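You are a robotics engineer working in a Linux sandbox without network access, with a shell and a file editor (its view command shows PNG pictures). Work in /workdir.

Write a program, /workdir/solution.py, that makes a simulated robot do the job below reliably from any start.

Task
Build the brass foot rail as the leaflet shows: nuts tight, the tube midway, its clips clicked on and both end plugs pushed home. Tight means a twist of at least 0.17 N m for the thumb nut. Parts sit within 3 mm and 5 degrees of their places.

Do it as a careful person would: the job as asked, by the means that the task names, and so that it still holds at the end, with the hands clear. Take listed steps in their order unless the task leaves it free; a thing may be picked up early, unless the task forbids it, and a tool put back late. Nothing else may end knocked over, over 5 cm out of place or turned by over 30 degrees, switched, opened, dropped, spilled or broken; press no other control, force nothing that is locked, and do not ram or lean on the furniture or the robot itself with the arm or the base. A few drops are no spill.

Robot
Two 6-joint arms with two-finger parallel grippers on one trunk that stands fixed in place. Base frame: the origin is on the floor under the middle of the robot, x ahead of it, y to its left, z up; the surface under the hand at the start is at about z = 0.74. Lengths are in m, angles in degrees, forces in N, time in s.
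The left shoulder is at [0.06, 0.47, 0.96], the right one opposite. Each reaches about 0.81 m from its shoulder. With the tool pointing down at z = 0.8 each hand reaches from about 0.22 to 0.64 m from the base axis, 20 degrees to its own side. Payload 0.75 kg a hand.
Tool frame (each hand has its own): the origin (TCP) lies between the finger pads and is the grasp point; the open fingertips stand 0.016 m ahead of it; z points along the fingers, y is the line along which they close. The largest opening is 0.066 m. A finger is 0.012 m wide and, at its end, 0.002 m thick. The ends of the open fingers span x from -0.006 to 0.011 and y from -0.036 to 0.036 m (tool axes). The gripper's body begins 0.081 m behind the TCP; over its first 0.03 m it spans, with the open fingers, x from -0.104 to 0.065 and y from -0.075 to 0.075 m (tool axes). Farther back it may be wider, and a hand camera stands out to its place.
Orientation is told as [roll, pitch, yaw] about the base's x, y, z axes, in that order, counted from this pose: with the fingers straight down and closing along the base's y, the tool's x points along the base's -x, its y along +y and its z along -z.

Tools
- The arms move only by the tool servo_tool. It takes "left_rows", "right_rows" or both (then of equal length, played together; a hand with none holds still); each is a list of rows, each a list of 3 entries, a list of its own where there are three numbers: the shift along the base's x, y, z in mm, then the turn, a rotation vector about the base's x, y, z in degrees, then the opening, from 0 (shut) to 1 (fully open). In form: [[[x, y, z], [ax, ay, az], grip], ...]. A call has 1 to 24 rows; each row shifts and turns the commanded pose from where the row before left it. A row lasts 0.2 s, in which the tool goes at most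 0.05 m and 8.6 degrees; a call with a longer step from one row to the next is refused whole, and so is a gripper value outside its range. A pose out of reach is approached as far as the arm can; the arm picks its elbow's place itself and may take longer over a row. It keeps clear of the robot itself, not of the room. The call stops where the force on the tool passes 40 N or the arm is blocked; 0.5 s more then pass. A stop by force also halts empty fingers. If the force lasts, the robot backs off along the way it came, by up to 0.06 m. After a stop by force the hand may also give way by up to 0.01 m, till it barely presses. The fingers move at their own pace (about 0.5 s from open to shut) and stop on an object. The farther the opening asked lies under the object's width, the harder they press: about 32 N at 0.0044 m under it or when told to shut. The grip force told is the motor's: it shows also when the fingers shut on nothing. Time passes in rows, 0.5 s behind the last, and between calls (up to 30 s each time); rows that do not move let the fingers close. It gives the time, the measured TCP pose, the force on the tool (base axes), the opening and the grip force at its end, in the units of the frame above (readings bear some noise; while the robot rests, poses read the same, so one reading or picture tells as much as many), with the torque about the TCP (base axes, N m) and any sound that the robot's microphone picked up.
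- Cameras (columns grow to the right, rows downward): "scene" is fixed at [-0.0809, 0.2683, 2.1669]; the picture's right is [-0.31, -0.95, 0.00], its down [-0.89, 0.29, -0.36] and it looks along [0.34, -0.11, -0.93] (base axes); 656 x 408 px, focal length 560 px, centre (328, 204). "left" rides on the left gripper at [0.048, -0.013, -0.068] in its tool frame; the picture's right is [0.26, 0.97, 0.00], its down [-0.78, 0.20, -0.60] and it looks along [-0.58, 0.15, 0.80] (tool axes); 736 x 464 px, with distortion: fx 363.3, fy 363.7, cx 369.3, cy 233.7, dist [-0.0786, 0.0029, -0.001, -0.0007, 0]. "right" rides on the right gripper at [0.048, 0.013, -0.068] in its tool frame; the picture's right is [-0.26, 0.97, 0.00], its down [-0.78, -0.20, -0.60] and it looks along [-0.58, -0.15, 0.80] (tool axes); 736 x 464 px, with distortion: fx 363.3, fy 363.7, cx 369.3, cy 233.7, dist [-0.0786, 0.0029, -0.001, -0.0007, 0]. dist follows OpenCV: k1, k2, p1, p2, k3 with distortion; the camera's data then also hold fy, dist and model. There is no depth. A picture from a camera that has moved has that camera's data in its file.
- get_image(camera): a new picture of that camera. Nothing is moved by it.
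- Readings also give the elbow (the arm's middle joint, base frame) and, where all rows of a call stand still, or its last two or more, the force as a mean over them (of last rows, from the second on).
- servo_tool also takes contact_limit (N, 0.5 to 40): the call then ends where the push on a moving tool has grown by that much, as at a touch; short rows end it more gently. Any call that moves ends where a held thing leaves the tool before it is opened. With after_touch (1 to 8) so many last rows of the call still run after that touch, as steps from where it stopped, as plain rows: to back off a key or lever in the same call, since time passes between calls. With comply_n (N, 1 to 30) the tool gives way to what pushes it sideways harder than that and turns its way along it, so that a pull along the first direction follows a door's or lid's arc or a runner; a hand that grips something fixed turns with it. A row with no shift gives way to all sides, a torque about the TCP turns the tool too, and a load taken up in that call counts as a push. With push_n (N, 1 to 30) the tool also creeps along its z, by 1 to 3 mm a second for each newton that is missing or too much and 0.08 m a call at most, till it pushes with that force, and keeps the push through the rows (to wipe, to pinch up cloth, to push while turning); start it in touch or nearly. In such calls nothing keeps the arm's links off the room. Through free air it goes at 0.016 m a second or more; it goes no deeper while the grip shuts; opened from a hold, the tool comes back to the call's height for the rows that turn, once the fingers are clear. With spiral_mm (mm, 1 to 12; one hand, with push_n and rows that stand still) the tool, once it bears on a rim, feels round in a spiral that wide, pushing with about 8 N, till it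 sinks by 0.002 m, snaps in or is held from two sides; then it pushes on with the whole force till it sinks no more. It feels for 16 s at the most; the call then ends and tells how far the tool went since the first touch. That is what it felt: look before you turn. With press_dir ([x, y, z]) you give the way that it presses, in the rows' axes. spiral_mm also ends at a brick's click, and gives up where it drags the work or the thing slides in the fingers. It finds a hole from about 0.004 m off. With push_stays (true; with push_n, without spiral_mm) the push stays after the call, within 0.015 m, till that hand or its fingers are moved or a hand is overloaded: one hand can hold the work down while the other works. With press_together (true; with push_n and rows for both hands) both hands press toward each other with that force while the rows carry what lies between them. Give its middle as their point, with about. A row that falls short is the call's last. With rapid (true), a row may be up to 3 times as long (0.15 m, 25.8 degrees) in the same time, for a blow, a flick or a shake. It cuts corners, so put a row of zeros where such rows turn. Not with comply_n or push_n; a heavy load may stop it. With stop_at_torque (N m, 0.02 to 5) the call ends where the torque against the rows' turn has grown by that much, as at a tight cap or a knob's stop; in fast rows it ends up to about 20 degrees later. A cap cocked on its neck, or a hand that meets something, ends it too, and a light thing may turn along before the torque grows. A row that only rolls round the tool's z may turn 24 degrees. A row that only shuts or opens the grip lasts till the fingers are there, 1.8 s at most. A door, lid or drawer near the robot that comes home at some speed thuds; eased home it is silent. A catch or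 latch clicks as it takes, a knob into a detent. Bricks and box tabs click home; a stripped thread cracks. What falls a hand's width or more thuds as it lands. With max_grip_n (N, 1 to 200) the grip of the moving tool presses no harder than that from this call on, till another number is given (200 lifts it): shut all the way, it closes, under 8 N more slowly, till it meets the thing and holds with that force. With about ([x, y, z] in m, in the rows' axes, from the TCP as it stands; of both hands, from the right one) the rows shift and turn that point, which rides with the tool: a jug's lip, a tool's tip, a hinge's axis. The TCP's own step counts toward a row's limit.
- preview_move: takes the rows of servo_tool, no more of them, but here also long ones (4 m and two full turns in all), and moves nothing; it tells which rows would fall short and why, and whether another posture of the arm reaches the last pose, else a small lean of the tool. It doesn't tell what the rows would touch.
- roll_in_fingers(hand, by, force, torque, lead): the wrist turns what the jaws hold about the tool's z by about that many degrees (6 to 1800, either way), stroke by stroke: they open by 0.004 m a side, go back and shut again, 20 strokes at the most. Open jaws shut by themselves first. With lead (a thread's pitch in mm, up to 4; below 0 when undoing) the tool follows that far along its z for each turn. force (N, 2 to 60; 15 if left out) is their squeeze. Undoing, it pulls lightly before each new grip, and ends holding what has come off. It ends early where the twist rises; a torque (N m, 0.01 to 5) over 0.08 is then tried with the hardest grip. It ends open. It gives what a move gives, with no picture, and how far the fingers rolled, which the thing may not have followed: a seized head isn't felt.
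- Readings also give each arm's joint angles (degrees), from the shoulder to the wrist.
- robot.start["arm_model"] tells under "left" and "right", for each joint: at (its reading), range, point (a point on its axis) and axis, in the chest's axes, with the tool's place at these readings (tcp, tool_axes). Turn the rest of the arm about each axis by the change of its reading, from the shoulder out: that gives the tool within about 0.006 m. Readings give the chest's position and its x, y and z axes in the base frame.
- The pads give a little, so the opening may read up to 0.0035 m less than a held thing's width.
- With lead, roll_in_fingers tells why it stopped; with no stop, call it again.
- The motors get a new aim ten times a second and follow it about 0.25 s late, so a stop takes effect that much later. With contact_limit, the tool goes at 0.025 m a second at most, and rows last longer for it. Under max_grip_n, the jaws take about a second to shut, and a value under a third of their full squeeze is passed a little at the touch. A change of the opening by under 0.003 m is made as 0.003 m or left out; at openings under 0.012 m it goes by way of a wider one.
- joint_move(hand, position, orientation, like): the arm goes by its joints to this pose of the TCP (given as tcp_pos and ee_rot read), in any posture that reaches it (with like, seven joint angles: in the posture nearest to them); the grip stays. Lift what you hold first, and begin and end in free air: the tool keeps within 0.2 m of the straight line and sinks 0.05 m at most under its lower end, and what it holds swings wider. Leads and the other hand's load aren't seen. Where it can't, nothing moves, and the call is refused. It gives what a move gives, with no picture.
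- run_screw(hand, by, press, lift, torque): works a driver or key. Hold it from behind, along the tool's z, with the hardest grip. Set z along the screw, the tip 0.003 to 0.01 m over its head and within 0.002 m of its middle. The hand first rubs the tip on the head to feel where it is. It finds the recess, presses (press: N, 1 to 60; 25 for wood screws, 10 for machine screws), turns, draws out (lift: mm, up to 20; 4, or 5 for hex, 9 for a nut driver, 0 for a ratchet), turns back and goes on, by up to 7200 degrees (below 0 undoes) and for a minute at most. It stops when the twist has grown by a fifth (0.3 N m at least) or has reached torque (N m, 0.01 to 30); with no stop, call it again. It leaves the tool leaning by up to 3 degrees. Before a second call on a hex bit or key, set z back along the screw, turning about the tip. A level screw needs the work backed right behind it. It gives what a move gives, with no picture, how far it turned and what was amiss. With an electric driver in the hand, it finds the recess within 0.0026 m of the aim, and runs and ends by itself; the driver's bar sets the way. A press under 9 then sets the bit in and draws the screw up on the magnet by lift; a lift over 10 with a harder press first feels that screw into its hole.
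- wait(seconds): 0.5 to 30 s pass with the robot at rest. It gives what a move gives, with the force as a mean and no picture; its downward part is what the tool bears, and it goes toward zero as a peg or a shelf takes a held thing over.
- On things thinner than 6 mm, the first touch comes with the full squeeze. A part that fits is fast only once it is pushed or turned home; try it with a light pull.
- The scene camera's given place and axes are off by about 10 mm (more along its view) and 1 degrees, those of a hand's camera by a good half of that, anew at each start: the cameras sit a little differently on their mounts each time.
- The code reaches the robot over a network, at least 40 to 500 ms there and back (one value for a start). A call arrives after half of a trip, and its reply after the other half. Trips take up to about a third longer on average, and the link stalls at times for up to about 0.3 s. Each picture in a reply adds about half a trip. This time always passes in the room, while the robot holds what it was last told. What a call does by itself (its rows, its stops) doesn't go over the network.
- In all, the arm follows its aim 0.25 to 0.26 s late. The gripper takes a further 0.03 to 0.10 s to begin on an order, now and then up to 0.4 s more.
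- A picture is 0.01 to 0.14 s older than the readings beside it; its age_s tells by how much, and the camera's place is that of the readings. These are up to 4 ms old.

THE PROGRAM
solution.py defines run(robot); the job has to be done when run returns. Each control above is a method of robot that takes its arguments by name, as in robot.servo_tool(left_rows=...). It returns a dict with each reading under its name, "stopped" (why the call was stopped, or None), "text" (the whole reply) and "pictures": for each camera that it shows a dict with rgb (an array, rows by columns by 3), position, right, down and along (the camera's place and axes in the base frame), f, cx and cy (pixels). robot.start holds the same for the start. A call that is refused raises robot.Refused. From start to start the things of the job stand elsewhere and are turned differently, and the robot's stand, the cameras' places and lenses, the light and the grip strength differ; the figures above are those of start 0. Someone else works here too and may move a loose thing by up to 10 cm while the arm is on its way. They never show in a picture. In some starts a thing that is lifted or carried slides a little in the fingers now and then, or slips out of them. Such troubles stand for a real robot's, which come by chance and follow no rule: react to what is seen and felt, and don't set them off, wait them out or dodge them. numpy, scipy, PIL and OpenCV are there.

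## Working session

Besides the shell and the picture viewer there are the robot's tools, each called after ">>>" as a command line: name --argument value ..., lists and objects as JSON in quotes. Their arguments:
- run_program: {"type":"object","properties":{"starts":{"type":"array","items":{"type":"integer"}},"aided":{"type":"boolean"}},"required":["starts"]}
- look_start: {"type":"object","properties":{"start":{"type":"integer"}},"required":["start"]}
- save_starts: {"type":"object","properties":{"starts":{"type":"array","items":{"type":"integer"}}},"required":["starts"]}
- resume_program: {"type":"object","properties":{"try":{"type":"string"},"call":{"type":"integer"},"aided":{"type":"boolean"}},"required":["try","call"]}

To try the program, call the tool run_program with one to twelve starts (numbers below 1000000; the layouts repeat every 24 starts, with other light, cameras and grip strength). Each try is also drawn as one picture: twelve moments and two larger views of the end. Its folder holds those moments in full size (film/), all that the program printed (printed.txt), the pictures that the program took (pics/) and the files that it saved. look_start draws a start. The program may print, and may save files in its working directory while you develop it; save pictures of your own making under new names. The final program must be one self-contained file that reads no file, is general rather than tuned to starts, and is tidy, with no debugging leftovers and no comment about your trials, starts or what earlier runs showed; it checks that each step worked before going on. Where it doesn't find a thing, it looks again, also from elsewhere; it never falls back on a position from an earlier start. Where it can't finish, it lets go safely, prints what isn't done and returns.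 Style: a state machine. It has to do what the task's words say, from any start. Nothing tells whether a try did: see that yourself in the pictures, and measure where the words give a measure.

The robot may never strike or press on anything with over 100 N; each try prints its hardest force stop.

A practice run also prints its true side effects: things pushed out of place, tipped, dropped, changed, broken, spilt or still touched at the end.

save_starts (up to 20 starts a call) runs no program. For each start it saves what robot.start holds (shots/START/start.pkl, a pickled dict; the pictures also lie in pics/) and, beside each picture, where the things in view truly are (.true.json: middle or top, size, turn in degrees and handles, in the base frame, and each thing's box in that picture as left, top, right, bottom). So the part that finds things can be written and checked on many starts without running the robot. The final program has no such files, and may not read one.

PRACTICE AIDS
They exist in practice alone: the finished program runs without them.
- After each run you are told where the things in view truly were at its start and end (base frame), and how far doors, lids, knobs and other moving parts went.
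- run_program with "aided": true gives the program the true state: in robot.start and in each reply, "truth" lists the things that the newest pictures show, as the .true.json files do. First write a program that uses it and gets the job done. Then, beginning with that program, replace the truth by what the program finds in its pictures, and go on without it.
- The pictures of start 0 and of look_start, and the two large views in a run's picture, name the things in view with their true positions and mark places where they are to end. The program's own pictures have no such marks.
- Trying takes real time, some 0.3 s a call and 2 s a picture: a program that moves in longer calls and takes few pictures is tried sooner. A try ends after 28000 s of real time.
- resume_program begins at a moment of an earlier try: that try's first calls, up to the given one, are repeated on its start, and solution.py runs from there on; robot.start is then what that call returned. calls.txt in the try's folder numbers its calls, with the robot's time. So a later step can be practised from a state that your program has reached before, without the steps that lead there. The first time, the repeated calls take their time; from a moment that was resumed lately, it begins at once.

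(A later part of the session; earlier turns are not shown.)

```bash
cd /workdir; cat src/40_kin.py src/45_arm.py src/47_room.py src/50_rig.py
```

```text
# ---------------------------------------------------------------- the arms' geometry

class Linkage:
    """Waist, shoulder, elbow, forearm roll, wrist pitch, tool roll; all zero points the arm up."""

    LOW = np.array([-170, -85, 20, -150, -100, -168]) * DEG
    HIGH = np.array([170, 79.5, 155, 150, 123, 168]) * DEG
    LEEWAY = np.array([3, 1, 6, 10, 1, 5]) * DEG

    def __init__(self, description, chest):
        points = np.array(description["point"]) + chest
        self.shoulder = points[1]
        self.upper, self.fore = norm(points[3] - points[1]), norm(points[5] - points[3])
        self.hand = norm(np.array(description["tcp"]) + chest - points[5])

    def chain(self, q):
        """The tool's pose, and each joint's axis and a point on it."""
        R, p, axes, points = np.eye(3), self.shoulder, [], []
        for angle, axis, length in zip(q, (EZ, EY, EY, EZ, EY, EZ), (0, self.upper, self.fore, 0, self.hand, 0)):
            axes.append(R @ axis)
            points.append(p)
            R = R @ turn(axis * angle)
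            p = p + R[:, 2] * length
        return pose(p, R), np.array(axes), np.array(points)

    def forward(self, q):
        return self.chain(q)[0]

    def jacobian(self, q):
        T, axes, points = self.chain(q)
        return np.c_[np.cross(axes, T[:3, 3] - points), axes].T

    def stretch(self, T):
        """How far the wrist is from the shoulder."""
        return norm(T[:3, 3] - T[:3, 2] * self.hand - self.shoulder)

    def inverse(self, T):
        wrist = T[:3, 3] - T[:3, 2] * self.hand - self.shoulder
        a, b = self.upper, self.fore
        elbow = np.arccos(np.clip((wrist @ wrist - a * a - b * b) / (2 * a * b), -1, 1))
        shoulder = np.arctan2(np.hypot(*wrist[:2]), wrist[2]) - np.arctan2(b * np.sin(elbow), a + b * np.cos(elbow))
        waist = np.arctan2(wrist[1], wrist[0])
        R = (turn(EZ * waist) @ turn(EY * (shoulder + elbow))).T @ T[:3, :3]
        return np.array([waist, shoulder, elbow, np.arctan2(R[1, 2], R[0, 2]),
                         np.arccos(np.clip(R[2, 2], -1, 1)), np.arctan2(R[2, 1], -R[2, 0])])

    def weight_moments(self, q):
        """For each joint, the lever by which the hand's weight turns it."""
        T, axes, points = self.chain(q)
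        lever = T[:3, 3] - 0.11 * T[:3, 2] - points
        return axes[:, 1] * lever[:, 0] - axes[:, 0] * lever[:, 1]


class Lag:
    """Learns how far each soft joint stays off its command: a drifting offset, the weight's sag, and friction."""

    USUAL = np.array([[0, 1.0, 0.62, 0, 0, 0], [0, 4.0, 0, 7, 7, 0], [0.25, 0.8, 0.48, 0.12, 0.1, 0.35]]).T * DEG
    SPREAD = np.array([[0.03, 0.2, 0.2, 0.1, 0.1, 0.1], [0, 0.7, 0, 2, 2, 0], [0.07, 0.2, 0.12, 0.05, 0.05, 0.1]]).T * DEG
    NOISE = np.array([0.09, 0.11, 0.15, 0.2, 0.2, 0.25]) * DEG
    DRIFT = np.array([0.03, 0.15, 0.15, 0.1, 0.12, 0.05]) * DEG

    def __init__(self):
        self.x, self.P = self.USUAL.copy(), np.array([np.diag(spread ** 2) for spread in self.SPREAD])

    @staticmethod
    def features(moments, way):
        return np.c_[np.ones(6), moments - [0, 0.47, 0.28, 0, 0, 0], -way * np.ones(6)]

    def expected(self, moments, way):
        return (self.features(moments, way) * self.x).sum(1)

    def drift(self, share):
        self.P[:, 0, 0] = np.minimum(self.P[:, 0, 0] + share * self.DRIFT ** 2, (2 * self.DRIFT) ** 2)

    def learn(self, moments, went, lag):
        """Takes in the lag after a move by which the joints went so far."""
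        beyond = lag - self.expected(moments, 0)
        way = np.where(np.abs(went) > 0.12 * DEG, np.sign(went), -np.sign(beyond) * (np.abs(beyond) > self.x[:, 2]))
        noise = self.NOISE * (1 + min(norm(went) / 0.3, 1.5))
        for j, (f, miss) in enumerate(zip(self.features(moments, way), lag - self.expected(moments, way))):
            total = f @ self.P[j] @ f + noise[j] ** 2
            if way[j] and miss ** 2 < 25 * total:
                gain = self.P[j] @ f / total
                self.x[j] += gain * miss
                self.P[j] -= np.outer(gain, gain) * total


class Arm(Frame):
    """One arm: its readings, its command, and the estimate of where its tool truly is.

    The state holds a small free error of the tool's pose, the six joints' zero errors,
    the shift and lean of the arm's foot, and the flex of shoulder and elbow.
    """

    FREE = np.repeat([0.4 * MM, 0.08 * DEG], 3)
    SPREAD = np.r_[FREE, np.array([1.2, 0.7, 0.7, 3, 3, 4]) * DEG, np.array([7, 5, 3]) * MM, np.full(4, 0.45 * DEG)]
    STIFFNESS = np.array([80.0, 265, 227, 10.4, 37, 10.4])
    MOUNT_SPREAD = (3.5, 3.5, 3.5, 0.4, 0.4, 0.4)
    OPENING = 0.066

    def __init__(self, model, name, start):
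        super().__init__(model, len(self.SPREAD))
        model.P[self.index, self.index] = self.SPREAD ** 2
        self.name, self.side = name, 1 if name == "left" else -1
        self.linkage = Linkage(start["arm_model"][name], np.array([0, 0, start["chest position"][2]]))
        read = self.pose_in(start)
        self.q = self.command = self.linkage.inverse(read)
        self.lag, self.grip, self.adrift = Lag(), self.OPENING, True
        self.held, self.hold, self.weight = None, None, 0.0
        self.mount = inv(read) @ camera_pose(start["pictures"][name])
        self.camera = Frame(model)
        self.camera.put(self.mount, self.MOUNT_SPREAD, self)
        self.fingers = [Frame(model, 0, SHAPES[kind]) for kind in ("finger+", "finger-")]
        self.take(start)

    def pose_in(self, reply):
        R = Rotation.from_euler("xyz", reply[self.name + "_ee_rot"], degrees=True).as_matrix()
        return pose(reply[self.name + "_tcp_pos"], R @ TOOL_DOWN)

    def take(self, reply):
        self.width = reply[self.name + "_gripper_width"]
        self.force = np.array(reply[self.name + "_wrist_force"])
        self.torque = np.array(reply[self.name + "_wrist_torque"])
        for finger, side in zip(self.fingers, (1, -1)):
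            finger.parent, finger.base = self, pose(EY * side * self.width / 2)
        self.stands_at(self.pose_in(reply))

    def stands_at(self, read):
        """Takes a new reading; the farther the arm went, the less its free error is known."""
        q = self.linkage.inverse(read)
        keep = 0.9 * np.exp(-norm((q - self.q) * [1, 1, 1, 1, 1, 0.4]) / 0.5)
        model, i = self.model, self.index[:6]
        model.x[i] *= keep
        model.P[i] *= keep
        model.P[:, i] *= keep
        model.P[i, i] += (1 - keep ** 2) * self.FREE ** 2
        self.lag.drift(min(norm(q - self.q) / 0.4, 1))
        self.q, self.known = q, (None, None)
        J = self.linkage.jacobian(q + model.x[self.index[6:12]])
        lean = [np.r_[np.cross(e, read[:3, 3] - self.linkage.shoulder), e] for e in (EX, EY)]
        self.basis = np.c_[np.eye(6), J, np.eye(6, 3), np.transpose(lean), J[:, 1:3] * self.flex(q)]

    def flex(self, q):
        return (self.linkage.weight_moments(q)[1:3] - [0.47, 0.28]) / 0.4

    def true_at(self, q):
        x = self.model.x[self.index]
        T = self.linkage.forward(q + x[6:12] + np.r_[0, self.flex(q) * x[17:], 0, 0, 0])
        foot = pose(self.linkage.shoulder + x[12:15], turn(np.r_[x[15:17], 0])) @ pose(-self.linkage.shoulder)
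        return moved(foot @ T, x[:6])

    @property
    def local(self):
        state = self.model.x[self.index].tobytes()
        if state != self.known[0]:
            self.known = state, self.true_at(self.q)
        return self.known[1]

    def joints_for(self, T):
        """The joint readings at which the tool truly has pose T."""
        x = self.model.x[self.index]
        foot = pose(self.linkage.shoulder + x[12:15], turn(np.r_[x[15:17], 0])) @ pose(-self.linkage.shoulder)
        q = self.linkage.inverse(inv(foot) @ moved(T, -x[:6]))
        return q - x[6:12] - np.r_[0, self.flex(q) * x[17:], 0, 0, 0]

    def give(self, q, push=None):
        """How far the joints give under the load in the hand and a push."""
        force = EZ * self.weight + (0 if push is None else push)
        return self.linkage.jacobian(q)[:3].T @ force / self.STIFFNESS

    def command_for(self, q, way=0, push=None):
        """The command that brings the soft joints to q, arriving the given way, and pushes with a force."""
        return q - self.lag.expected(self.linkage.weight_moments(q), way) + self.give(q, push)

    def way_to(self, q, since=None):
        return np.clip((q - (self.q if since is None else since)) / (0.08 * DEG), -1, 1)

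    def learn(self, since):
        self.lag.learn(self.linkage.weight_moments(self.q), self.q - since, self.q - self.command + self.give(self.q))


def camera_pose(data):
    return pose(data["position"], Rotation.from_matrix(np.c_[data["right"], data["down"], data["along"]]).as_matrix())


def between(A, B, share):
    return moved(A, gap(A, B) * share)


# ---------------------------------------------------------------- room for the hands

def box_skin(x, y, z, spacing=12):
    grid = np.stack(np.meshgrid(*[np.linspace(a, b, int((b - a) / spacing) + 2) for a, b in (x, y, z)]), -1)
    inner = np.zeros(grid.shape[:3], bool)
    inner[1:-1, 1:-1, 1:-1] = True
    return grid[~inner] * MM


def finger_skin(side):
    """Points on a finger, as it lies when the hand is shut."""
    z, low, high, inner, outer = np.array([[15.2, -1.5, 9.5, -0.3, 1.5], [-20, -13.5, 17.5, 3.3, 16.3], [-35, -19.5, 22, 4.8, 22.3],
                                           [-50, -25, 28, 6, 25], [-62, -20, 21, 7, 27], [-81, -25, 30, 7, 27]]).T
    points = []
    for level in np.r_[15.2:-45:-3.5, -50:-81:-8]:
        a, b, c, d = (np.interp(-level, -z, edge) for edge in (low, high, inner, outer))
        points += [(x, side * y, level) for x in np.linspace(a, b, 5) for y in (c, d)]
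        points += [(x, side * (c + d) / 2, level) for x in (a, b)]
    return np.array(points) * MM


FINGER_SKIN = np.r_[finger_skin(1), finger_skin(-1)]
FINGER_SIDE = np.repeat([EY, -EY], len(FINGER_SKIN) // 2, 0)
BODY_SKIN = np.r_[box_skin((-30, 30), (-73, 73), (-105, -83)), box_skin((-32, 32), (-32, 32), (-225, -105), 20),
                  box_skin((-102, -32), (-25, 25), (-150, -106)), box_skin((30, 62), (-24, 24), (-92, -68))]
BODY_MARGIN = 7 * MM


class Room:
    """The table and the bodies on it, at their present estimates."""

    def __init__(self, bodies):
        self.bodies = [(body.shape, inv(body.T)) for body in bodies]

    def gap_to(self, points, table=True):
        """The least distance of some points from anything; distances over 3 cm are not told apart."""
        least = min(0.03, points[:, 2].min() - TABLE_Z) if table else 0.03
        middle = points.mean(0)
        size = np.sqrt(((points - middle) ** 2).sum(1).max())
        for shape, back in self.bodies:
            if norm(carry(back, middle) - shape.middle) < size + shape.radius + least:
                local = carry(back, points)
                near = ((local > shape.low - 0.03) & (local < shape.high + 0.03)).all(1)
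                if near.any():
                    least = min(least, shape.distance(local[near]).min())
        return least

    def finger_gap(self, T, width, table=True):
        return self.gap_to(carry(T, FINGER_SKIN + FINGER_SIDE * width / 2), table)

    def body_gap(self, T):
        return self.gap_to(carry(T, BODY_SKIN)) - BODY_MARGIN

    def arm_gap(self, arm, q, width, load):
        """The least gap of forearm, hand, fingers (as they are and at a new width) and load at joint readings q."""
        T = arm.true_at(q)
        elbow, wrist = arm.linkage.chain(q)[2][2:4]
        least = min(self.body_gap(T), self.finger_gap(T, width), self.finger_gap(T, arm.width),
                    self.gap_to(np.linspace(elbow, wrist, 12) - EZ * 0.03) - 0.015)
        return least if load is None else min(least, self.gap_to(carry(T, load)))


def strain(arm, T, planning=True):
    """How awkward a pose is for an arm: about 0 to 3, or infinite if it is out of reach. Plans keep some leeway."""
    linkage = arm.linkage
    if linkage.stretch(T) > 0.615:
        return np.inf
    q = arm.joints_for(T)
    spare = np.minimum(q - linkage.LOW, linkage.HIGH - q) / DEG
    if (spare < (0 if planning else -linkage.LEEWAY / DEG)).any() or q[4] < (12 if planning else 8) * DEG:
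        return np.inf
    return float((np.maximum(1 - spare / [20, 10, 25, 25, 12, 25], 0) ** 2).sum()
                 + max(1 - (q[4] / DEG - 12) / 20, 0) ** 2 + 0.3 * (q[3] / 2) ** 2 + 0.1 * (q[5] / 2) ** 2)


# ---------------------------------------------------------------- moving and looking

PAD = np.array([3.2, 0, 9]) * MM


class Trouble(Exception):
    """A step did not go as it should."""


class Part(Frame):
    def __init__(self, model, kind):
        super().__init__(model, 6, SHAPES[kind])
        self.kind, self.merit = kind, 0.2


class Rig:
    """The robot together with the estimate of its hands and of everything on the table."""

    def __init__(self, robot):
        self.robot, self.model = robot, Model()
        self.arms = [Arm(self.model, name, robot.start) for name in HANDS]
        self.left, self.right = self.arms
        self.scene_camera = Frame(self.model)
        self.scene_camera.put(camera_pose(robot.start["pictures"]["scene"]), [8, 8, 10, 0.7, 0.7, 0.7])
        self.board, self.parts, self.obstacles = None, [], [Part(self.model, "trunk")]
        self.obstacles[0].put(pose(EZ * robot.start["chest position"][2]), [0] * 6)
        self.reply, self.clicks, self.dropped, self.last_seen, self.failed = robot.start, 0, set(), None, []

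    def other(self, arm):
        return self.right if arm is self.left else self.left

    def loose(self, kind=None):
        return [part for part in self.parts if part.parent is None and part.kind in KIT and kind in (None, part.kind)]

    def room(self, *without):
        held = [arm.held for arm in self.arms]
        return Room([b for b in self.parts + self.obstacles if b not in without and b not in held])

    def fitted_near(self, point, distance=0.11):
        return [self.board] + [part for part in self.parts if isinstance(part.parent, Part)
                               and part.shape.distance(carry(inv(part.T), [point]))[0] < distance]

    def forget(self, part):
        self.parts.remove(part)
        self.model.spare.append(part.index)

    def lose(self, part):
        """Takes note that a part has come down somewhere near, perhaps tipped over."""
        for arm in self.arms:
            if arm.held is part:
                arm.held, arm.weight = None, 0.0
        self.last_seen = part.p
        self.dropped.add(part.kind)
        self.forget(part)

    def take(self, reply):
        for arm in self.arms:
            arm.take(reply)
        self.reply = reply
        heard = str(reply.get("heard"))
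        self.clicks = max(self.clicks + heard.count("snap") + heard.count("click") - heard.count("pop"), 0)
        if reply.get("heard"): log('HEARD', reply["heard"])
        return reply

    def check_loads(self):
        for arm in self.arms:
            part = arm.held
            if part is not None and arm.width < arm.hold.width - 0.008:
                arm.held, arm.weight = None, 0.0
                if self.other(arm).held is not part:
                    self.lose(part)
                raise Trouble(f"the {part.kind} slipped out of the fingers")

    def play(self, courses, speed=1.0, may_stop=False, **options):
        """Sends each arm through its (joint command, grip) stations; gives the reason of a stop where one may come."""
        rows = {arm: [] for arm in courses}
        for stations in zip(*courses.values()):
            goals = dict(zip(courses, stations))
            count = 1
            while True:
                steps = {}
                for arm, (q, _) in goals.items():
                    poses = [arm.linkage.forward(p) for p in np.linspace(arm.command, q, count + 1)]
                    steps[arm] = np.array([gap(a, b) for a, b in zip(poses, poses[1:])])
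                all_steps = np.vstack(list(steps.values()))
                excess = max(np.linalg.norm(all_steps[:, :3], axis=1).max() / (0.045 * speed),
                             np.linalg.norm(all_steps[:, 3:], axis=1).max() / (8.4 * DEG * min(2 * speed, 2 if options.get("rapid") else 1)))
                if excess <= 1:
                    break
                count = max(count + 1, int(count * excess))
            for arm, (q, grip) in goals.items():
                rows[arm] += [[(s[:3] / MM).tolist(), (s[3:] / DEG).tolist(), min(float(grip) / arm.OPENING, 1.0)] for s in steps[arm]]
                arm.command, arm.grip = q, grip
        for first in range(0, len(next(iter(rows.values()))), 24):
            part = {arm.name + "_rows": rows[arm][first:first + 24] for arm in rows}
            stopped = self.take(self.robot.servo_tool(**part, **options))["stopped"]
            if stopped:
                log('  STOP', stopped)
                for arm in courses:
                    arm.command, arm.adrift = arm.command_for(arm.q), True
            self.check_loads()
            if stopped and not may_stop:
                raise Trouble(f"the arm was stopped ({stopped})")
            if stopped:
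                return stopped
        return None

    def anchor(self, arm):
        """Sets the arm's command anew, in free air, so that it is known exactly."""
        command = arm.command_for(arm.q)
        T = arm.linkage.forward(command)
        angles = Rotation.from_matrix(T[:3, :3] @ TOOL_DOWN).as_euler("xyz", degrees=True)
        try:
            self.take(self.robot.joint_move(hand=arm.name, position=T[:3, 3].tolist(), orientation=angles.tolist(),
                                            like=self.reply[arm.name + "_joint angles"]))
            arm.command, arm.adrift = command, False
        except self.robot.Refused:
            pass

    def lines(self, ways, grip=None, pushes=None, rest=0, pace=8 * DEG):
        """For each arm, the stations that take up its joints' friction, then lead its tool straight through true poses."""
        legs = {arm: [(A, gap(A, B)) for A, B in zip([arm.T] + way, way)] for arm, way in ways.items()}
        counts = [1 + int(max(max(norm(step[:3]) / 0.03, norm(step[3:]) / pace) for _, step in together))
                  for together in zip(*legs.values())]
        courses = {}
        for arm in ways:
            push = pushes.get(arm) if pushes else None
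            qs = [arm.q] + [arm.joints_for(moved(A, step * (i + 1) / count))
                            for (A, step), count in zip(legs[arm], counts) for i in range(count)]
            commands = [arm.command_for(q, arm.way_to(q, before), push) for before, q in zip(qs, qs[1:])]
            commands.insert(0, arm.command_for(arm.q, arm.way_to(qs[1]), push))
            courses[arm] = [(q, arm.grip if grip is None else grip) for q in commands + commands[-1:] * rest]
        return courses

    def glide_all(self, goals, grip=None, pushes=None, rest=1, speed=0.5, **options):
        """Takes the tools straight to true poses: through free air, or pushing on what they meet."""
        before = {arm: arm.q for arm in goals}
        stopped = self.play(self.lines({arm: [T] for arm, T in goals.items()}, grip, pushes, rest), speed, **options)
        if rest and not pushes and not stopped:
            for arm in goals:
                arm.learn(before[arm])
        return stopped

    def glide(self, arm, T, grip=None, push=None, rest=1, speed=0.5, **options):
        return self.glide_all({arm: T}, grip, None if push is None else {arm: push}, rest, speed, **options)

    def set_grip(self, width, *arms):
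        self.play({arm: [(arm.command, width)] * 2 for arm in arms})

    def settle(self, goals, slack=(0.7, 0.7, 1.5), point=PAD, tries=6, turn_slack=0.7):
        """Corrects the commands till a point on each tool is truly where its goal pose puts it."""
        for attempt in range(tries + 1):
            courses, before = {}, {arm: arm.q for arm in goals}
            for arm, T in goals.items():
                miss = np.abs(carry(T, point) - carry(arm.T, point))
                if (miss < np.array(slack) * MM).all() and norm(gap(arm.T, T)[3:]) < turn_slack * DEG:
                    continue
                q = arm.joints_for(T)
                needed = np.abs(q - arm.q) > np.array([0.04, 0.08, 0.07, 0.12, 0.12, 0.2]) * DEG
                command = np.where(needed, arm.command_for(q, np.sign(q - arm.q)), arm.command)
                detour = command - np.eye(6)[1] * np.sign(command[1] - arm.command_for(q)[1]) * 0.6 * DEG
                courses[arm] = [(detour, arm.grip), (command, arm.grip), (command, arm.grip)]
            if not courses:
                return True
            if attempt == tries:
                return False
            self.play(courses)
            for arm in courses:
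                if norm(gap(arm.T, goals[arm])[:3]) > 8 * MM:
                    return False
                arm.learn(before[arm])

    def raised(self, arm, q, rise, stretch=0.585):
        """Joints of a pose that much higher, drawn in toward the shoulder where the reach needs it."""
        T = shifted(arm.true_at(q), EZ * rise)
        inward = unit((arm.linkage.shoulder - T[:3, 3]) * [1, 1, 0])
        while rise and arm.linkage.stretch(T) > stretch:
            T = shifted(T, inward * 0.002)
        return arm.joints_for(T)

    def route(self, arm, goal, width, margin=0.012):
        """Joint waypoints that keep hand and load clear of everything on the way to a goal."""
        room = self.room()
        load = None if arm.held is None else carry(inv(arm.T) @ arm.held.T, arm.held.shape.hull)
        ends = [room.arm_gap(arm, q, width, load) for q in (arm.q, goal)]
        options = []
        for rise in (0, 0.03, 0.06, 0.1, 0.14, 0.19):
            way = [arm.q, self.raised(arm, arm.q, rise), self.raised(arm, goal, rise), goal]
            limits = [min(margin, ends[0] - MM), margin, min(margin, ends[1] - MM)]
            if rise == 0:
                limits[1] = min(limits)
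            spare = min(room.arm_gap(arm, q, width, load) - limit for a, b, limit in zip(way, way[1:], limits)
                        for q in np.linspace(a, b, 2 + int(np.abs(b - a) @ [30, 30, 20, 12, 12, 6])))
            if spare >= 0:
                return way[1:]
            options.append((spare, rise, way[1:]))
        return max(options, key=lambda option: option[:2])[2]

    def travel(self, goals, grip=None, rest=2):
        """Takes the arms through free air to true poses."""
        courses, since = {}, {}
        for arm, T in goals.items():
            if arm.adrift:
                self.anchor(arm)
            way = self.route(arm, arm.joints_for(T), arm.width if grip is None else grip)
            before = [q for q in [arm.q] + way if norm(q - way[-1]) > 1e-3] or way
            since[arm] = before[-1]
            commands = [arm.command_for(q) for q in way[:2] if norm(q - way[-1]) > 1e-3 and norm(q - arm.q) > 1e-3]
            last = arm.command_for(way[-1], 0.8 * arm.way_to(way[-1], before[-1]))
            courses[arm] = [(q, arm.grip if grip is None else grip) for q in commands + [last] * (1 + rest)]
        longest = max(map(len, courses.values()))
        courses = {arm: course + course[-1:] * (longest - len(course)) for arm, course in courses.items()}
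        self.play(courses, 0.7 if any(arm.held for arm in goals) else 1.0)
        for arm in goals if rest else ():
            arm.learn(np.where(np.abs(arm.q - since[arm]) > 2 * DEG, since[arm], arm.q))

    def picture(self, arm=None):
        """A new picture of a hand's camera, or of the scene camera."""
        name = "scene" if arm is None else arm.name
        data = self.robot.get_image(camera=name)["pictures"][name]
        if arm is not None:
            arm.stands_at(between(arm.linkage.forward(arm.q), camera_pose(data) @ inv(arm.mount), 0.6))
        picture = Picture(data, self.scene_camera if arm is None else arm.camera)
        grid, T = picture.grid(12), picture.camera.T
        seen = cast(self.in_sight(arm), T[:3, 3], picture.rays(grid) @ T[:3, :3].T)[1]
        picture.sort_colours(grid[seen == TABLE])
        return picture

    def in_sight(self, arm):
        return self.parts + self.obstacles + ([] if arm is None else arm.fingers)

    def measure(self, picture, bodies, least=0.2):
        """Refines the estimate by those bodies of whose edges the picture shows enough; gives the share of each."""
        model, shares = self.model, {}
        x, P = model.x.copy(), model.P.copy()
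        while bodies:
            shares.update(zip(bodies, model.fit([(picture, body) for body in bodies], self.in_sight(picture.camera.parent))))
            if not any(0 < shares[body] < least for body in bodies):
                break
            model.x, model.P = x.copy(), P.copy()
            bodies = [body for body in bodies if shares[body] >= least]
        return shares
```

```bash
cd /workdir; cat src/52_survey.py src/55_plan.py
```

```text
# ---------------------------------------------------------------- surveying the table

TIPS = {"block": [(90, 0, 0)], "bracket": [(79.4, 0, 0), (0, 135, 0), (180, 0, 0)], "nut": [(90, 0, 0)],
        "clip": [(0, 90, 0), (90, 0, 0), (180, 0, 0)], "plug": [(83, 0, 0), (180, 0, 0)]}


def view_of(rig, arm, x, y, distance, swing=0.0, z=TABLE_Z):
    """The tool's pose from which the hand's camera looks at a point, turned aside by swing degrees."""
    target, room, options = np.array([x, y, z]), rig.room(), []
    bearing = np.arctan2(*(target - arm.linkage.shoulder)[1::-1]) + arm.side * swing * DEG
    for lean in range(20, -41, -10):
        R = turn(EZ * bearing) @ TOOL_DOWN @ turn(EY * lean * DEG)
        T = pose(target - R @ (unit(arm.mount[:3, :3] @ [0, -0.25, 1]) * distance + arm.mount[:3, 3]), R)
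        if min(room.body_gap(T), room.finger_gap(T, arm.OPENING)) > 0.015:
            options.append((strain(arm, T) + ((lean - 20) / 40) ** 2, T))
    cost, T = min(options, key=lambda option: option[0], default=(np.inf, None))
    return T if cost < np.inf else None


def calibrate_cameras(rig):
    """Measures, by the open fingers, how each camera sits on its hand."""
    waiting = list(rig.arms)
    for x, y, swing, least in ((0.42, 0.42, 0, 0.6), (0.52, 0.38, 40, 0.6), (0.42, 0.34, -30, 0.55), (0.45, 0.45, 15, 0.4)):
        rig.travel({arm: view_of(rig, arm, x, arm.side * y, 0.35, swing) for arm in waiting}, Arm.OPENING)
        for arm in list(waiting):
            arm.camera.put(arm.mount, arm.MOUNT_SPREAD, arm)
            shares = rig.measure(rig.picture(arm), arm.fingers, 0)
            log('fingers', arm.name, np.round(list(shares.values()), 2), rig.model.x[arm.camera.index] / U)
            if np.mean(list(shares.values())) > least:
                waiting.remove(arm)
        if not waiting:
            return
    raise Trouble("a hand's camera does not show its fingers")


def find_from_above(rig, kinds):
    """Finds big things in the scene camera's picture; gives those found, by kind."""
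    picture = rig.picture()
    colours = picture.material * np.float32(1 / 255)
    robot = cv2.morphologyEx(((colours[STEEL] > 0.5) & (colours[PAPER] < 0.3)).astype(np.float32), cv2.MORPH_OPEN, patch(9))
    table = cv2.dilate(Expected(picture, []).bare, patch(11)) * (1 - robot)
    reach = 0.25 * picture.focal[0] / norm(picture.camera.p - [0.5, 0, TABLE_Z])
    looks = {"board": (0.52, 0, colours[WALNUT] * (1 - colours[STEEL]), table, [0.1, 0.02, 0.02]),
             "tube": (0.42, 0.012, colours[BRASS], table, [6, 0.2, 0]),
             "leaflet": (0.75, 0, cv2.morphologyEx(colours[PAPER], cv2.MORPH_CLOSE, patch(15)), 1 - robot, [2, 1, 1])}
    found = {}
    for kind in kinds:
        x, rise, evidence, seen, spread = looks[kind]
        rest = lying(kind, rise=rise)
        pixel = picture.project(carry(inv(picture.camera.T), [carry(rest, SHAPES[kind].middle) + EX * x]))[0]
        score, T = match_shape(picture, SHAPES[kind], rest, np.arange(45, 136, 3) * DEG, pixel, reach, evidence, seen)
        if score > 0.5:
            found[kind] = Part(rig.model, kind)
            found[kind].put(T, [60, 60, *spread, 4])
            (rig.obstacles if kind == "leaflet" else rig.parts).append(found[kind])
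    if "board" in found:
        rig.board = found["board"]
    shares = rig.measure(picture, list({rig.board, *found.values()} - {None}), 0.1)
    log('from above', [(p.kind, round(v, 2)) for p, v in shares.items()])
    return found


def observe(rig, picture):
    """Measures the loose parts in a hand's picture, forgets those gone and adds new ones; gives the known ones' shares."""
    arm = picture.camera.parent
    expected = Expected(picture, rig.in_sight(arm))
    shown = [part for part in rig.loose() if expected.in_view(part.shape, part.T) > 0.3]
    shares = rig.measure(picture, [rig.board] + [body for body in rig.obstacles if body.kind == "leaflet"] + shown, 0.25)
    expected = Expected(picture, rig.in_sight(arm))
    for part in shown:
        in_view = expected.in_view(part.shape, part.T)
        part.merit = min(part.merit + in_view * (shares[part] - 0.4), 0.6)
        if part.merit < 0 or in_view > 0.7 and expected.presence(part) + shares[part] < 0.8:
            log('  gone', part.kind, part.p, round(shares[part], 2), expected.presence(part))
            shares[part] = 0.0
            rig.forget(part)
    expected = Expected(picture, rig.in_sight(arm))
    tips = [(kind, tip) for kind in TIPS for tip in [(0, 0, 0)] + TIPS[kind] * (kind in rig.dropped)]
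    for score, kind, T in sightings(picture, expected, tips):
        shape = SHAPES[kind]
        in_view = expected.in_view(shape, T)
        score += 0.1 * (kind in missing(rig))
        core = np.concatenate([np.linspace(middle - half / 2, middle + half / 2, 5) for middle, half, _ in shape.solids])
        if score < 0.6 or in_view < 0.4 or score + in_view < 1.2 or Room(rig.parts).gap_to(carry(T, core), False) < -MM:
            continue
        part, upright = Part(rig.model, kind), T[2, 2] > 0.9
        part.put(T, [8, 8, 0.1, 0.05, 0.05, 0 if kind in ROUND else 8] if upright else [8, 8, 1, 4, 4, 8])
        rig.parts.append(part)
        part.merit = rig.measure(picture, [part], 0.4)[part] - 0.4
        log('  new', kind, round(score, 2), round(part.merit + .4, 2), part.p * 1e3, 'up' if upright else T[2, :3])
        if part.merit < 0:
            rig.forget(part)
    return shares


def look_from(rig, views):
    """Observes the table by each arm that can take its view, given as (x, y, distance, swing)."""
    poses = {arm: view_of(rig, arm, *view) for arm, view in views.items()}
    poses = {arm: T for arm, T in poses.items() if T is not None}
    if poses:
        rig.travel({arm: poses.get(arm, park_pose(arm)) for arm in rig.arms}, Arm.OPENING)
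    for arm in poses:
        observe(rig, rig.picture(arm))


def survey(rig):
    """Looks over the board and both sides of the table, which also shows how the arms truly stand."""
    x, y = rig.board.p[:2]
    for ahead, aside, distance, swing in ((0, 0.13, 0.35, 0), (0, 0.22, 0.28, -50), (0, 0.2, 0.28, 75), (-0.2, 0.14, 0.35, -20)):
        look_from(rig, {arm: (x + ahead, y + arm.side * aside, distance, swing) for arm in rig.arms})
    for x, y, swing in ((0.38, 0.43, 0), (0.58, 0.4, 40)):
        look_from(rig, {arm: (x, arm.side * y, 0.35, swing) for arm in rig.arms})


def missing(rig):
    return [kind for kind, count in KIT.items() if sum(part.kind == kind for part in rig.parts) < count]


def search(rig, offset):
    """Looks round where a part was last seen, then all over the table, for as long as small parts are missing."""
    views, near = [], rig.last_seen
    if near is not None:
        arms = sorted(rig.arms, key=lambda arm: norm(near - arm.linkage.shoulder))
        views += [{arms[i]: (*near[:2], distance, swing + offset)}
                  for i, distance, swing in ((0, 0.3, 0), (0, 0.3, 60), (0, 0.3, -60), (1, 0.35, 0), (0, 0.2, 20))]
    for swing in (offset - 35, offset + 50):
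        views += [{arm: (x, arm.side * y, 0.29, swing) for arm in rig.arms}
                  for x, y in ((0.66, 0.32), (0.6, 0.52), (0.36, 0.52), (0.3, 0.28), (0.5, 0.3))]
        views += [{arm: (rig.board.p[0] + ahead, rig.board.p[1] + arm.side * 0.06, 0.27, swing)}
                  for arm in rig.arms for ahead in (-0.25, -0.1, 0.1)]
    for view in views:
        if set(missing(rig)) <= {"tube"}:
            return
        log('search', missing(rig))
        look_from(rig, view)


def park_pose(arm):
    return pose((0.26, arm.side * 0.44, 1.04), turn(EZ * arm.side * 20 * DEG) @ TOOL_DOWN)


def park(rig, *arms):
    """Takes arms to their own sides of the table."""
    goals = {arm: park_pose(arm) for arm in arms if norm(arm.p - park_pose(arm)[:3, 3]) > 0.03}
    if goals:
        rig.travel(goals, rest=0)


# ---------------------------------------------------------------- choosing grasps

class Hold:
    """A way to hold a part: the pads' place on it, the line of closing, and the tool's lean about that line."""

    def __init__(self, point, closing, width, lean, cost=0.0, beyond=0.0):
        R = np.c_[np.cross(closing, -EZ), closing, -EZ] @ turn(EY * lean * DEG)
        self.tool = pose(np.array(point) * MM - R @ (PAD + EZ * beyond * MM), R)
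        self.lean, self.width = lean, width * MM
        self.opening = min(self.width + 0.016, Arm.OPENING)
        self.cost = cost + min((lean / 45) ** 2, 2)


def holds_for(kind, upright=True):
    leans = [0] + [s * a for a in (12, 24, 33, 40, 46, 51) + (() if upright else (60, 75, 90, 105, 120, 135)) for s in BOTH]
    spots = {"block": [((x, 0, 10), EY, 50, abs(x) / 40, 0) for x in (0, 20, -20, 40, -40)],
             "bracket": [((0, 0, 30.5), EX, 23.6, 0, 0)],
             "clip": [((0, 0, 14), EY, 56, 0, 0), ((0, 0, 9.7), EX, 23.6, 0.5, 23.7)],
             "plug": [((0, 0, 31), EY, 38, 0, 0)],
             "nut": [((0, 0, 8.5), EY, 21.6, 0, 0)]}[kind]
    return [Hold(point, closing, width, lean, cost, beyond) for point, closing, width, cost, beyond in spots for lean in leans]


def likenesses(kind):
    """The turns that leave a part looking as it was."""
    return [pose(R=turn(EZ * a * DEG)) for a in range(0, 360, 15 if kind in ROUND else 180)]


def backed(T, distance):
    return shifted(T, -T[:3, 2] * distance)


def crowding(room, poses, width, least=2 * MM, least_body=0.0):
    """A cost for the hand's nearness to things at these poses; infinite if it would touch."""
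    fingers = min(room.finger_gap(T, width, table=False) for T in poses)
    body = min(room.body_gap(T) for T in poses)
    if fingers < least or body < least_body:
        return np.inf
    return 2 * max(1 - fingers / 0.008, 0) + max(1 - body / 0.012, 0)


def best_reach(arm, room, kind, T_part, hold, out=EZ * 0.04, opening=None, planning=True):
    """The cheapest tool pose, and its cost, by which an arm holds a part at this pose and draws it out."""
    options, opening = [], opening or hold.opening
    margins = (2 * MM, 0.0) if planning else (0.0, -3 * MM)
    for like in likenesses(kind):
        T = T_part @ like @ hold.tool
        cost = strain(arm, T, planning)
        if cost < np.inf and carry(T, FINGER_SKIN + FINGER_SIDE * opening / 2)[:, 2].min() > TABLE_Z - 3 * MM + margins[0]:
            options.append((cost + 0.3 * sum(strain(arm, near, planning) for near in (shifted(T, out), backed(T, 0.055))), T))
    best = np.inf, None
    for cost, T in sorted(options, key=lambda option: option[0]):
        if cost >= best[0]:
            break
        cost += crowding(room, [T], opening, *margins)
        if cost < best[0]:
            cost += crowding(room, [backed(T, 0.012), backed(T, 0.025), backed(T, 0.05), shifted(T, out / 2)], opening, *margins) / 2
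            best = min(best, (cost, T), key=lambda option: option[0])
    return best


class Place:
    """Where a part belongs. It goes in against its own z, meets its seat `clear` from home, and is let go `short` of it.

    It counts as in its seat up to `most` from home.
    """

    def __init__(self, rig, kind, home, clear=0.0, short=0.0, most=2.5 * MM, host=None):
        self.rig, self.kind, self.home, self.host = rig, kind, home, host
        self.clear, self.short, self.most = clear, short, most
        self.part, self.finished, self.tries, self.turns = None, False, 0, 0.0

    @property
    def base(self):
        """What the part sits on, if that is there; else the board."""
        return self.host.part if self.host and self.host.part else self.rig.board

    def at(self, out=0.0):
        """The part's pose that far from home."""
        base = self.base.T if self.base is self.rig.board else self.base.T @ inv(self.host.home)
        return base @ self.home @ pose(EZ * out)

    @property
    def axis(self):
        return self.at()[:3, 2]

    def reach(self, arm, room, hold, planning=True):
        return best_reach(arm, room, self.kind, self.at(self.short), hold, self.axis * (self.clear - self.short + 0.024),
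                          self.opening(hold), planning)

    def opening(self, hold):
        return min(hold.opening, hold.width + (0.007 if self.kind == "nut" else 0.013))

    def miss(self, part):
        """How far a part is from home, along the place's axes, and by what angle it is off."""
        T = inv(self.at()) @ part.T
        return T[:3, 3], angle_between(T[:3, 2], EZ) if self.kind in ROUND else norm(turn_of(T[:3, :3]))


def lay_out(rig):
    """The places of all parts, in the leaflet's order."""
    blocks = [Place(rig, "block", pose((s * PAIR_X, 0, BLOCK_Z)), STUD_TOP - BLOCK_Z) for s in BOTH]
    brackets = [Place(rig, "bracket", pose((s * PAIR_X, 0, BRACKET_Z)), STUD_TOP - BRACKET_Z) for s in BOTH]
    nuts = [Place(rig, "nut", pose((x, 0, PLATE_Z)), STUD_TOP - PLATE_Z, THREAD_Z - PLATE_Z + MM, 12 * MM) for x in STUD_X]
    tube = Place(rig, "tube", pose((0, 0, AXIS_Z - TUBE_RADIUS)))
    clips = [Place(rig, "clip", pose((s * PAIR_X, 0, AXIS_Z - CLIP_AXIS)), CLIP_AXIS, 4 * MM, 8 * MM, bracket)
             for s, bracket in zip(BOTH, brackets)]
    plugs = [Place(rig, "plug", pose((s * (TUBE_HALF - SPIGOT), 0, AXIS_Z), turn(EY * s * np.pi / 2)),
                   SPIGOT, 7 * MM, 23 * MM, tube) for s in BOTH]
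    return blocks + brackets + nuts + [tube] + clips + plugs


class Leg:
    """One carry: the part, the arm, its hold, the tool's pose at the grasp, and where it is put down, if not fitted."""

    def __init__(self, cost, part, arm, hold, grasp=None, rest=None):
        self.cost, self.part, self.arm, self.hold, self.grasp, self.rest = cost, part, arm, hold, grasp, rest


def hold_cost(rig, arm, hold):
    """A hold grows dearer with each setback that it has met."""
    return hold.cost + 0.7 * rig.failed.count((arm, hold.lean, hold.width))


def cheapest(legs, count=1):
    return sorted((leg for leg in legs if leg.cost < np.inf), key=lambda leg: leg.cost)[:count]


def grasps_of(rig, part, room, T_part=None, arms=None):
    """All ways to pick a part up, the cheapest first."""
    T_part, legs = part.T if T_part is None else T_part, []
    for arm, hold in itertools.product(arms or rig.arms, holds_for(part.kind, T_part[2, 2] > 0.9)):
        cost, T = best_reach(arm, room, part.kind, T_part, hold)
        legs.append(Leg(cost + hold_cost(rig, arm, hold), part, arm, hold, T))
    return cheapest(legs, len(legs))


def plan_leg(rig, place):
    """The next carry that brings some loose part toward a place, or None."""
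    grasps = [leg for part in rig.loose(place.kind) for leg in grasps_of(rig, part, rig.room(part))]
    endings = {}

    def ending(arm, hold):
        key = arm, hold.tool.tobytes()
        if key not in endings:
            endings[key] = place.reach(arm, rig.room(), hold)[0] + hold_cost(rig, arm, hold)
        return endings[key]

    legs = cheapest(Leg(leg.cost + ending(leg.arm, leg.hold), leg.part, leg.arm, leg.hold, leg.grasp) for leg in grasps)
    if not legs or legs[0].cost > 6:
        takers = cheapest((Leg(ending(arm, hold), None, arm, hold) for arm in rig.arms for hold in holds_for(place.kind)), 60)
        for part in rig.loose(place.kind):
            legs += plan_relay(rig, [leg for leg in grasps if leg.part is part], takers, rig.room(part), 0.0115)
    return (cheapest(legs) or [None])[0]


def plan_relay(rig, grasps, takers, later_room, margin):
    """The best carry, if any, that puts a part down where one of the takers can pick it up."""
    grasps = [leg for leg in grasps if abs(leg.hold.lean) < 55]
    if not grasps or not takers:
        return []
    part, relays = grasps[0].part, []
    room = rig.room(part)

    def least(legs, room, rest):
        best = np.inf, None
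        for leg in legs:
            if leg.cost < best[0]:
                best = min(best, (leg.cost + best_reach(leg.arm, room, part.kind, rest, leg.hold)[0], leg), key=lambda pair: pair[0])
        return best

    for rest in resting_places(rig, part, [room, later_room], margin, grasps[0].arm, takers[0].arm):
        cost, leg = least(grasps, room, rest)
        if leg is not None:
            relays += cheapest([Leg(3 + cost + least(takers, later_room, rest)[0], part, leg.arm, leg.hold, leg.grasp, rest)])
        if len(relays) >= 15:
            break
    return cheapest(relays)


def surely_table(rig, point):
    """Whether a point is well within the table top that surrounds the clamped board."""
    return bool((np.abs(point - rig.board.p)[:2] < (0.265, 0.52)).all())


def footprint(part):
    return thin_out(part.shape.hull * [1, 1, 0], 4 * MM) + EZ * 0.012


def resting_places(rig, part, rooms, margin, giver, taker):
    """Free poses on the table or the board's middle, those first that both arms reach best."""
    spots = [np.array([x, y, TABLE_Z]) for x in rig.board.p[0] + np.arange(-0.26, 0.1, 0.0125) for y in np.arange(-0.48, 0.49, 0.03)]
    spots = [spot for spot in spots if surely_table(rig, spot)] + [carry(rig.board.T, (0, y, BOARD_TOP)) for y in (-0.02, 0.02)]

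    def awkwardness(spot):
        far = [norm((spot - arm.linkage.shoulder)[:2]) for arm in (giver, taker)]
        return sum(((d - 0.45) / 0.15) ** 2 for d in far) + 0.2 * norm(spot - part.p)

    points, count = footprint(part), 0
    for spot in sorted(spots, key=awkwardness):
        for yaw in (0,) if part.kind in ROUND else range(0, 180, 30):
            rest = flat_pose(*spot, yaw * DEG)
            if all(room.gap_to(carry(rest, points), table=False) > margin for room in rooms):
                count += 1
                yield rest
        if count > 250:
            return


def room_for(rig, places, part):
    """The room as it may be at a part's turn, when the places up to those of its kind are filled."""
    earlier = list(itertools.takewhile(lambda place: place.kind != part.kind, places))
    room = rig.room(part, *[other for place in earlier for other in rig.loose(place.kind)])
    room.bodies += [(SHAPES[place.kind], inv(place.at())) for place in places if place in earlier or place.kind == part.kind]
    return room


# ---------------------------------------------------------------- drawing parts nearer

FINGERTIP = np.array([[-1, 0, 16], [9, 0, 16]]) * MM
HOLES = {"nut": [(0, 0, 0.012)], "block": [(s * 0.05, 0, 0.0181) for s in BOTH], "bracket": [(s * 0.05, 0, 0.0047) for s in BOTH]}


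class Drag:
    """Drawing a part over the table by the shut fingertips' corner, set in one of its holes."""

    def __init__(self, cost, part, arm, hole, poses, end):
        self.cost, self.part, self.arm, self.hole, self.poses, self.end = cost, part, arm, hole, poses, end


def best_hook(arm, room, point, stances, easiest=30):
    """Of some (swing, lean, flip) in degrees, the cheapest to set the fingertips' corner in a hole: cost, pose, stance."""
    bearing, best = np.arctan2(*(point - arm.linkage.shoulder)[1::-1]), (np.inf, None, None)
    for stance in stances:
        swing, lean, flip = np.array(stance) * DEG
        R = turn(EZ * (bearing + swing)) @ turn(-EY * lean) @ turn(EZ * flip) @ TOOL_DOWN
        corners = FINGERTIP @ R.T
        T = pose(point - EZ * 1.5 * MM - corners[corners[:, 2].argmin()], R)
        cost = strain(arm, T) + 0.3 * strain(arm, backed(T, 0.055)) + 0.2 * abs(lean - easiest * DEG) + 0.1 * abs(swing)
        if cost < best[0]:
            best = min(best, (cost + crowding(room, [T], 0, 0.5 * MM), T, stance), key=lambda hook: hook[0])
    return best


def trailed(T, hole, step):
    """A part's pose after its hole is drawn on by a small step; the rest of it trails behind."""
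    point = carry(T, hole)
    swing = np.cross(unit((point - T[:3, 3]) * [1, 1, 0]), step) / 0.08 * (hole[0] != 0)
    return pose(point + step, turn(swing)) @ pose(-point) @ T


def plan_drag(rig, part):
    """The best way to draw an upright part to where it can be picked up, or None."""
    room, points, drags = rig.room(part), footprint(part), []
    least_gap = min(room.gap_to(carry(part.T, points), False) - 2 * MM, 4 * MM)
    changes = np.array(list(itertools.product((0, -5, 5), (0, -3, 3), (0,))))
    for arm, hole in itertools.product(rig.arms, HOLES.get(part.kind, ()) if part.T[2, 2] > 0.9 else ()):
        first = best_hook(arm, room, carry(part.T, hole), itertools.product(range(-60, 61, 10), range(18, 50, 3), (0, 180)))
        for heading in yaw_of(rig.board.T) + np.arange(0, 360, 15) * DEG if first[0] < np.inf else ():
            T, hooks, step = part.T, [first], turn(EZ * heading) @ EX * 0.01
            for count in range(1, 24):
                T = trailed(T, hole, step)
                if room.gap_to(carry(T, points), False) < least_gap or not surely_table(rig, T[:3, 3]):
                    break
                hooks.append(best_hook(arm, room, carry(T, hole), hooks[-1][2] + changes))
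                cost = max(hook[0] for hook in hooks) + 0.1 * count
                if cost >= min([drag.cost for drag in drags] + [np.inf]):
                    break
                if count % 2 == 0:
                    drags += [Drag(cost + leg.cost, part, arm, hole, [hook[1] for hook in hooks], T)
                              for leg in grasps_of(rig, part, room, T, [arm])[:1]]
    return (cheapest(drags) or [None])[0]


def plan_clearing(rig, places):
    """A carry or a drag that brings a part out of where the rail would stand in the way of picking it up."""
    blocked = []
    for part in rig.loose():
        if part.kind != "tube":
            later = room_for(rig, places, part)
            cost = min([leg.cost for leg in grasps_of(rig, part, later)] + [np.inf])
            if cost > 4:
                grasps = grasps_of(rig, part, rig.room(part))
                blocked.append((grasps[0].cost if grasps else np.inf, cost, part, grasps, later))
    for now, cost, part, grasps, later in sorted(blocked, key=lambda entry: entry[0]):
        drag = plan_drag(rig, part) if now > 5.5 else None
        if drag is not None and drag.cost < now + 2:
            return drag
        if now < cost - 1:
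            takers = [Leg(hold.cost, None, grasps[0].arm, hold) for hold in holds_for(part.kind)]
            for leg in plan_relay(rig, grasps, cheapest(takers, 15), later, 0.029):
                return leg
    return None
```

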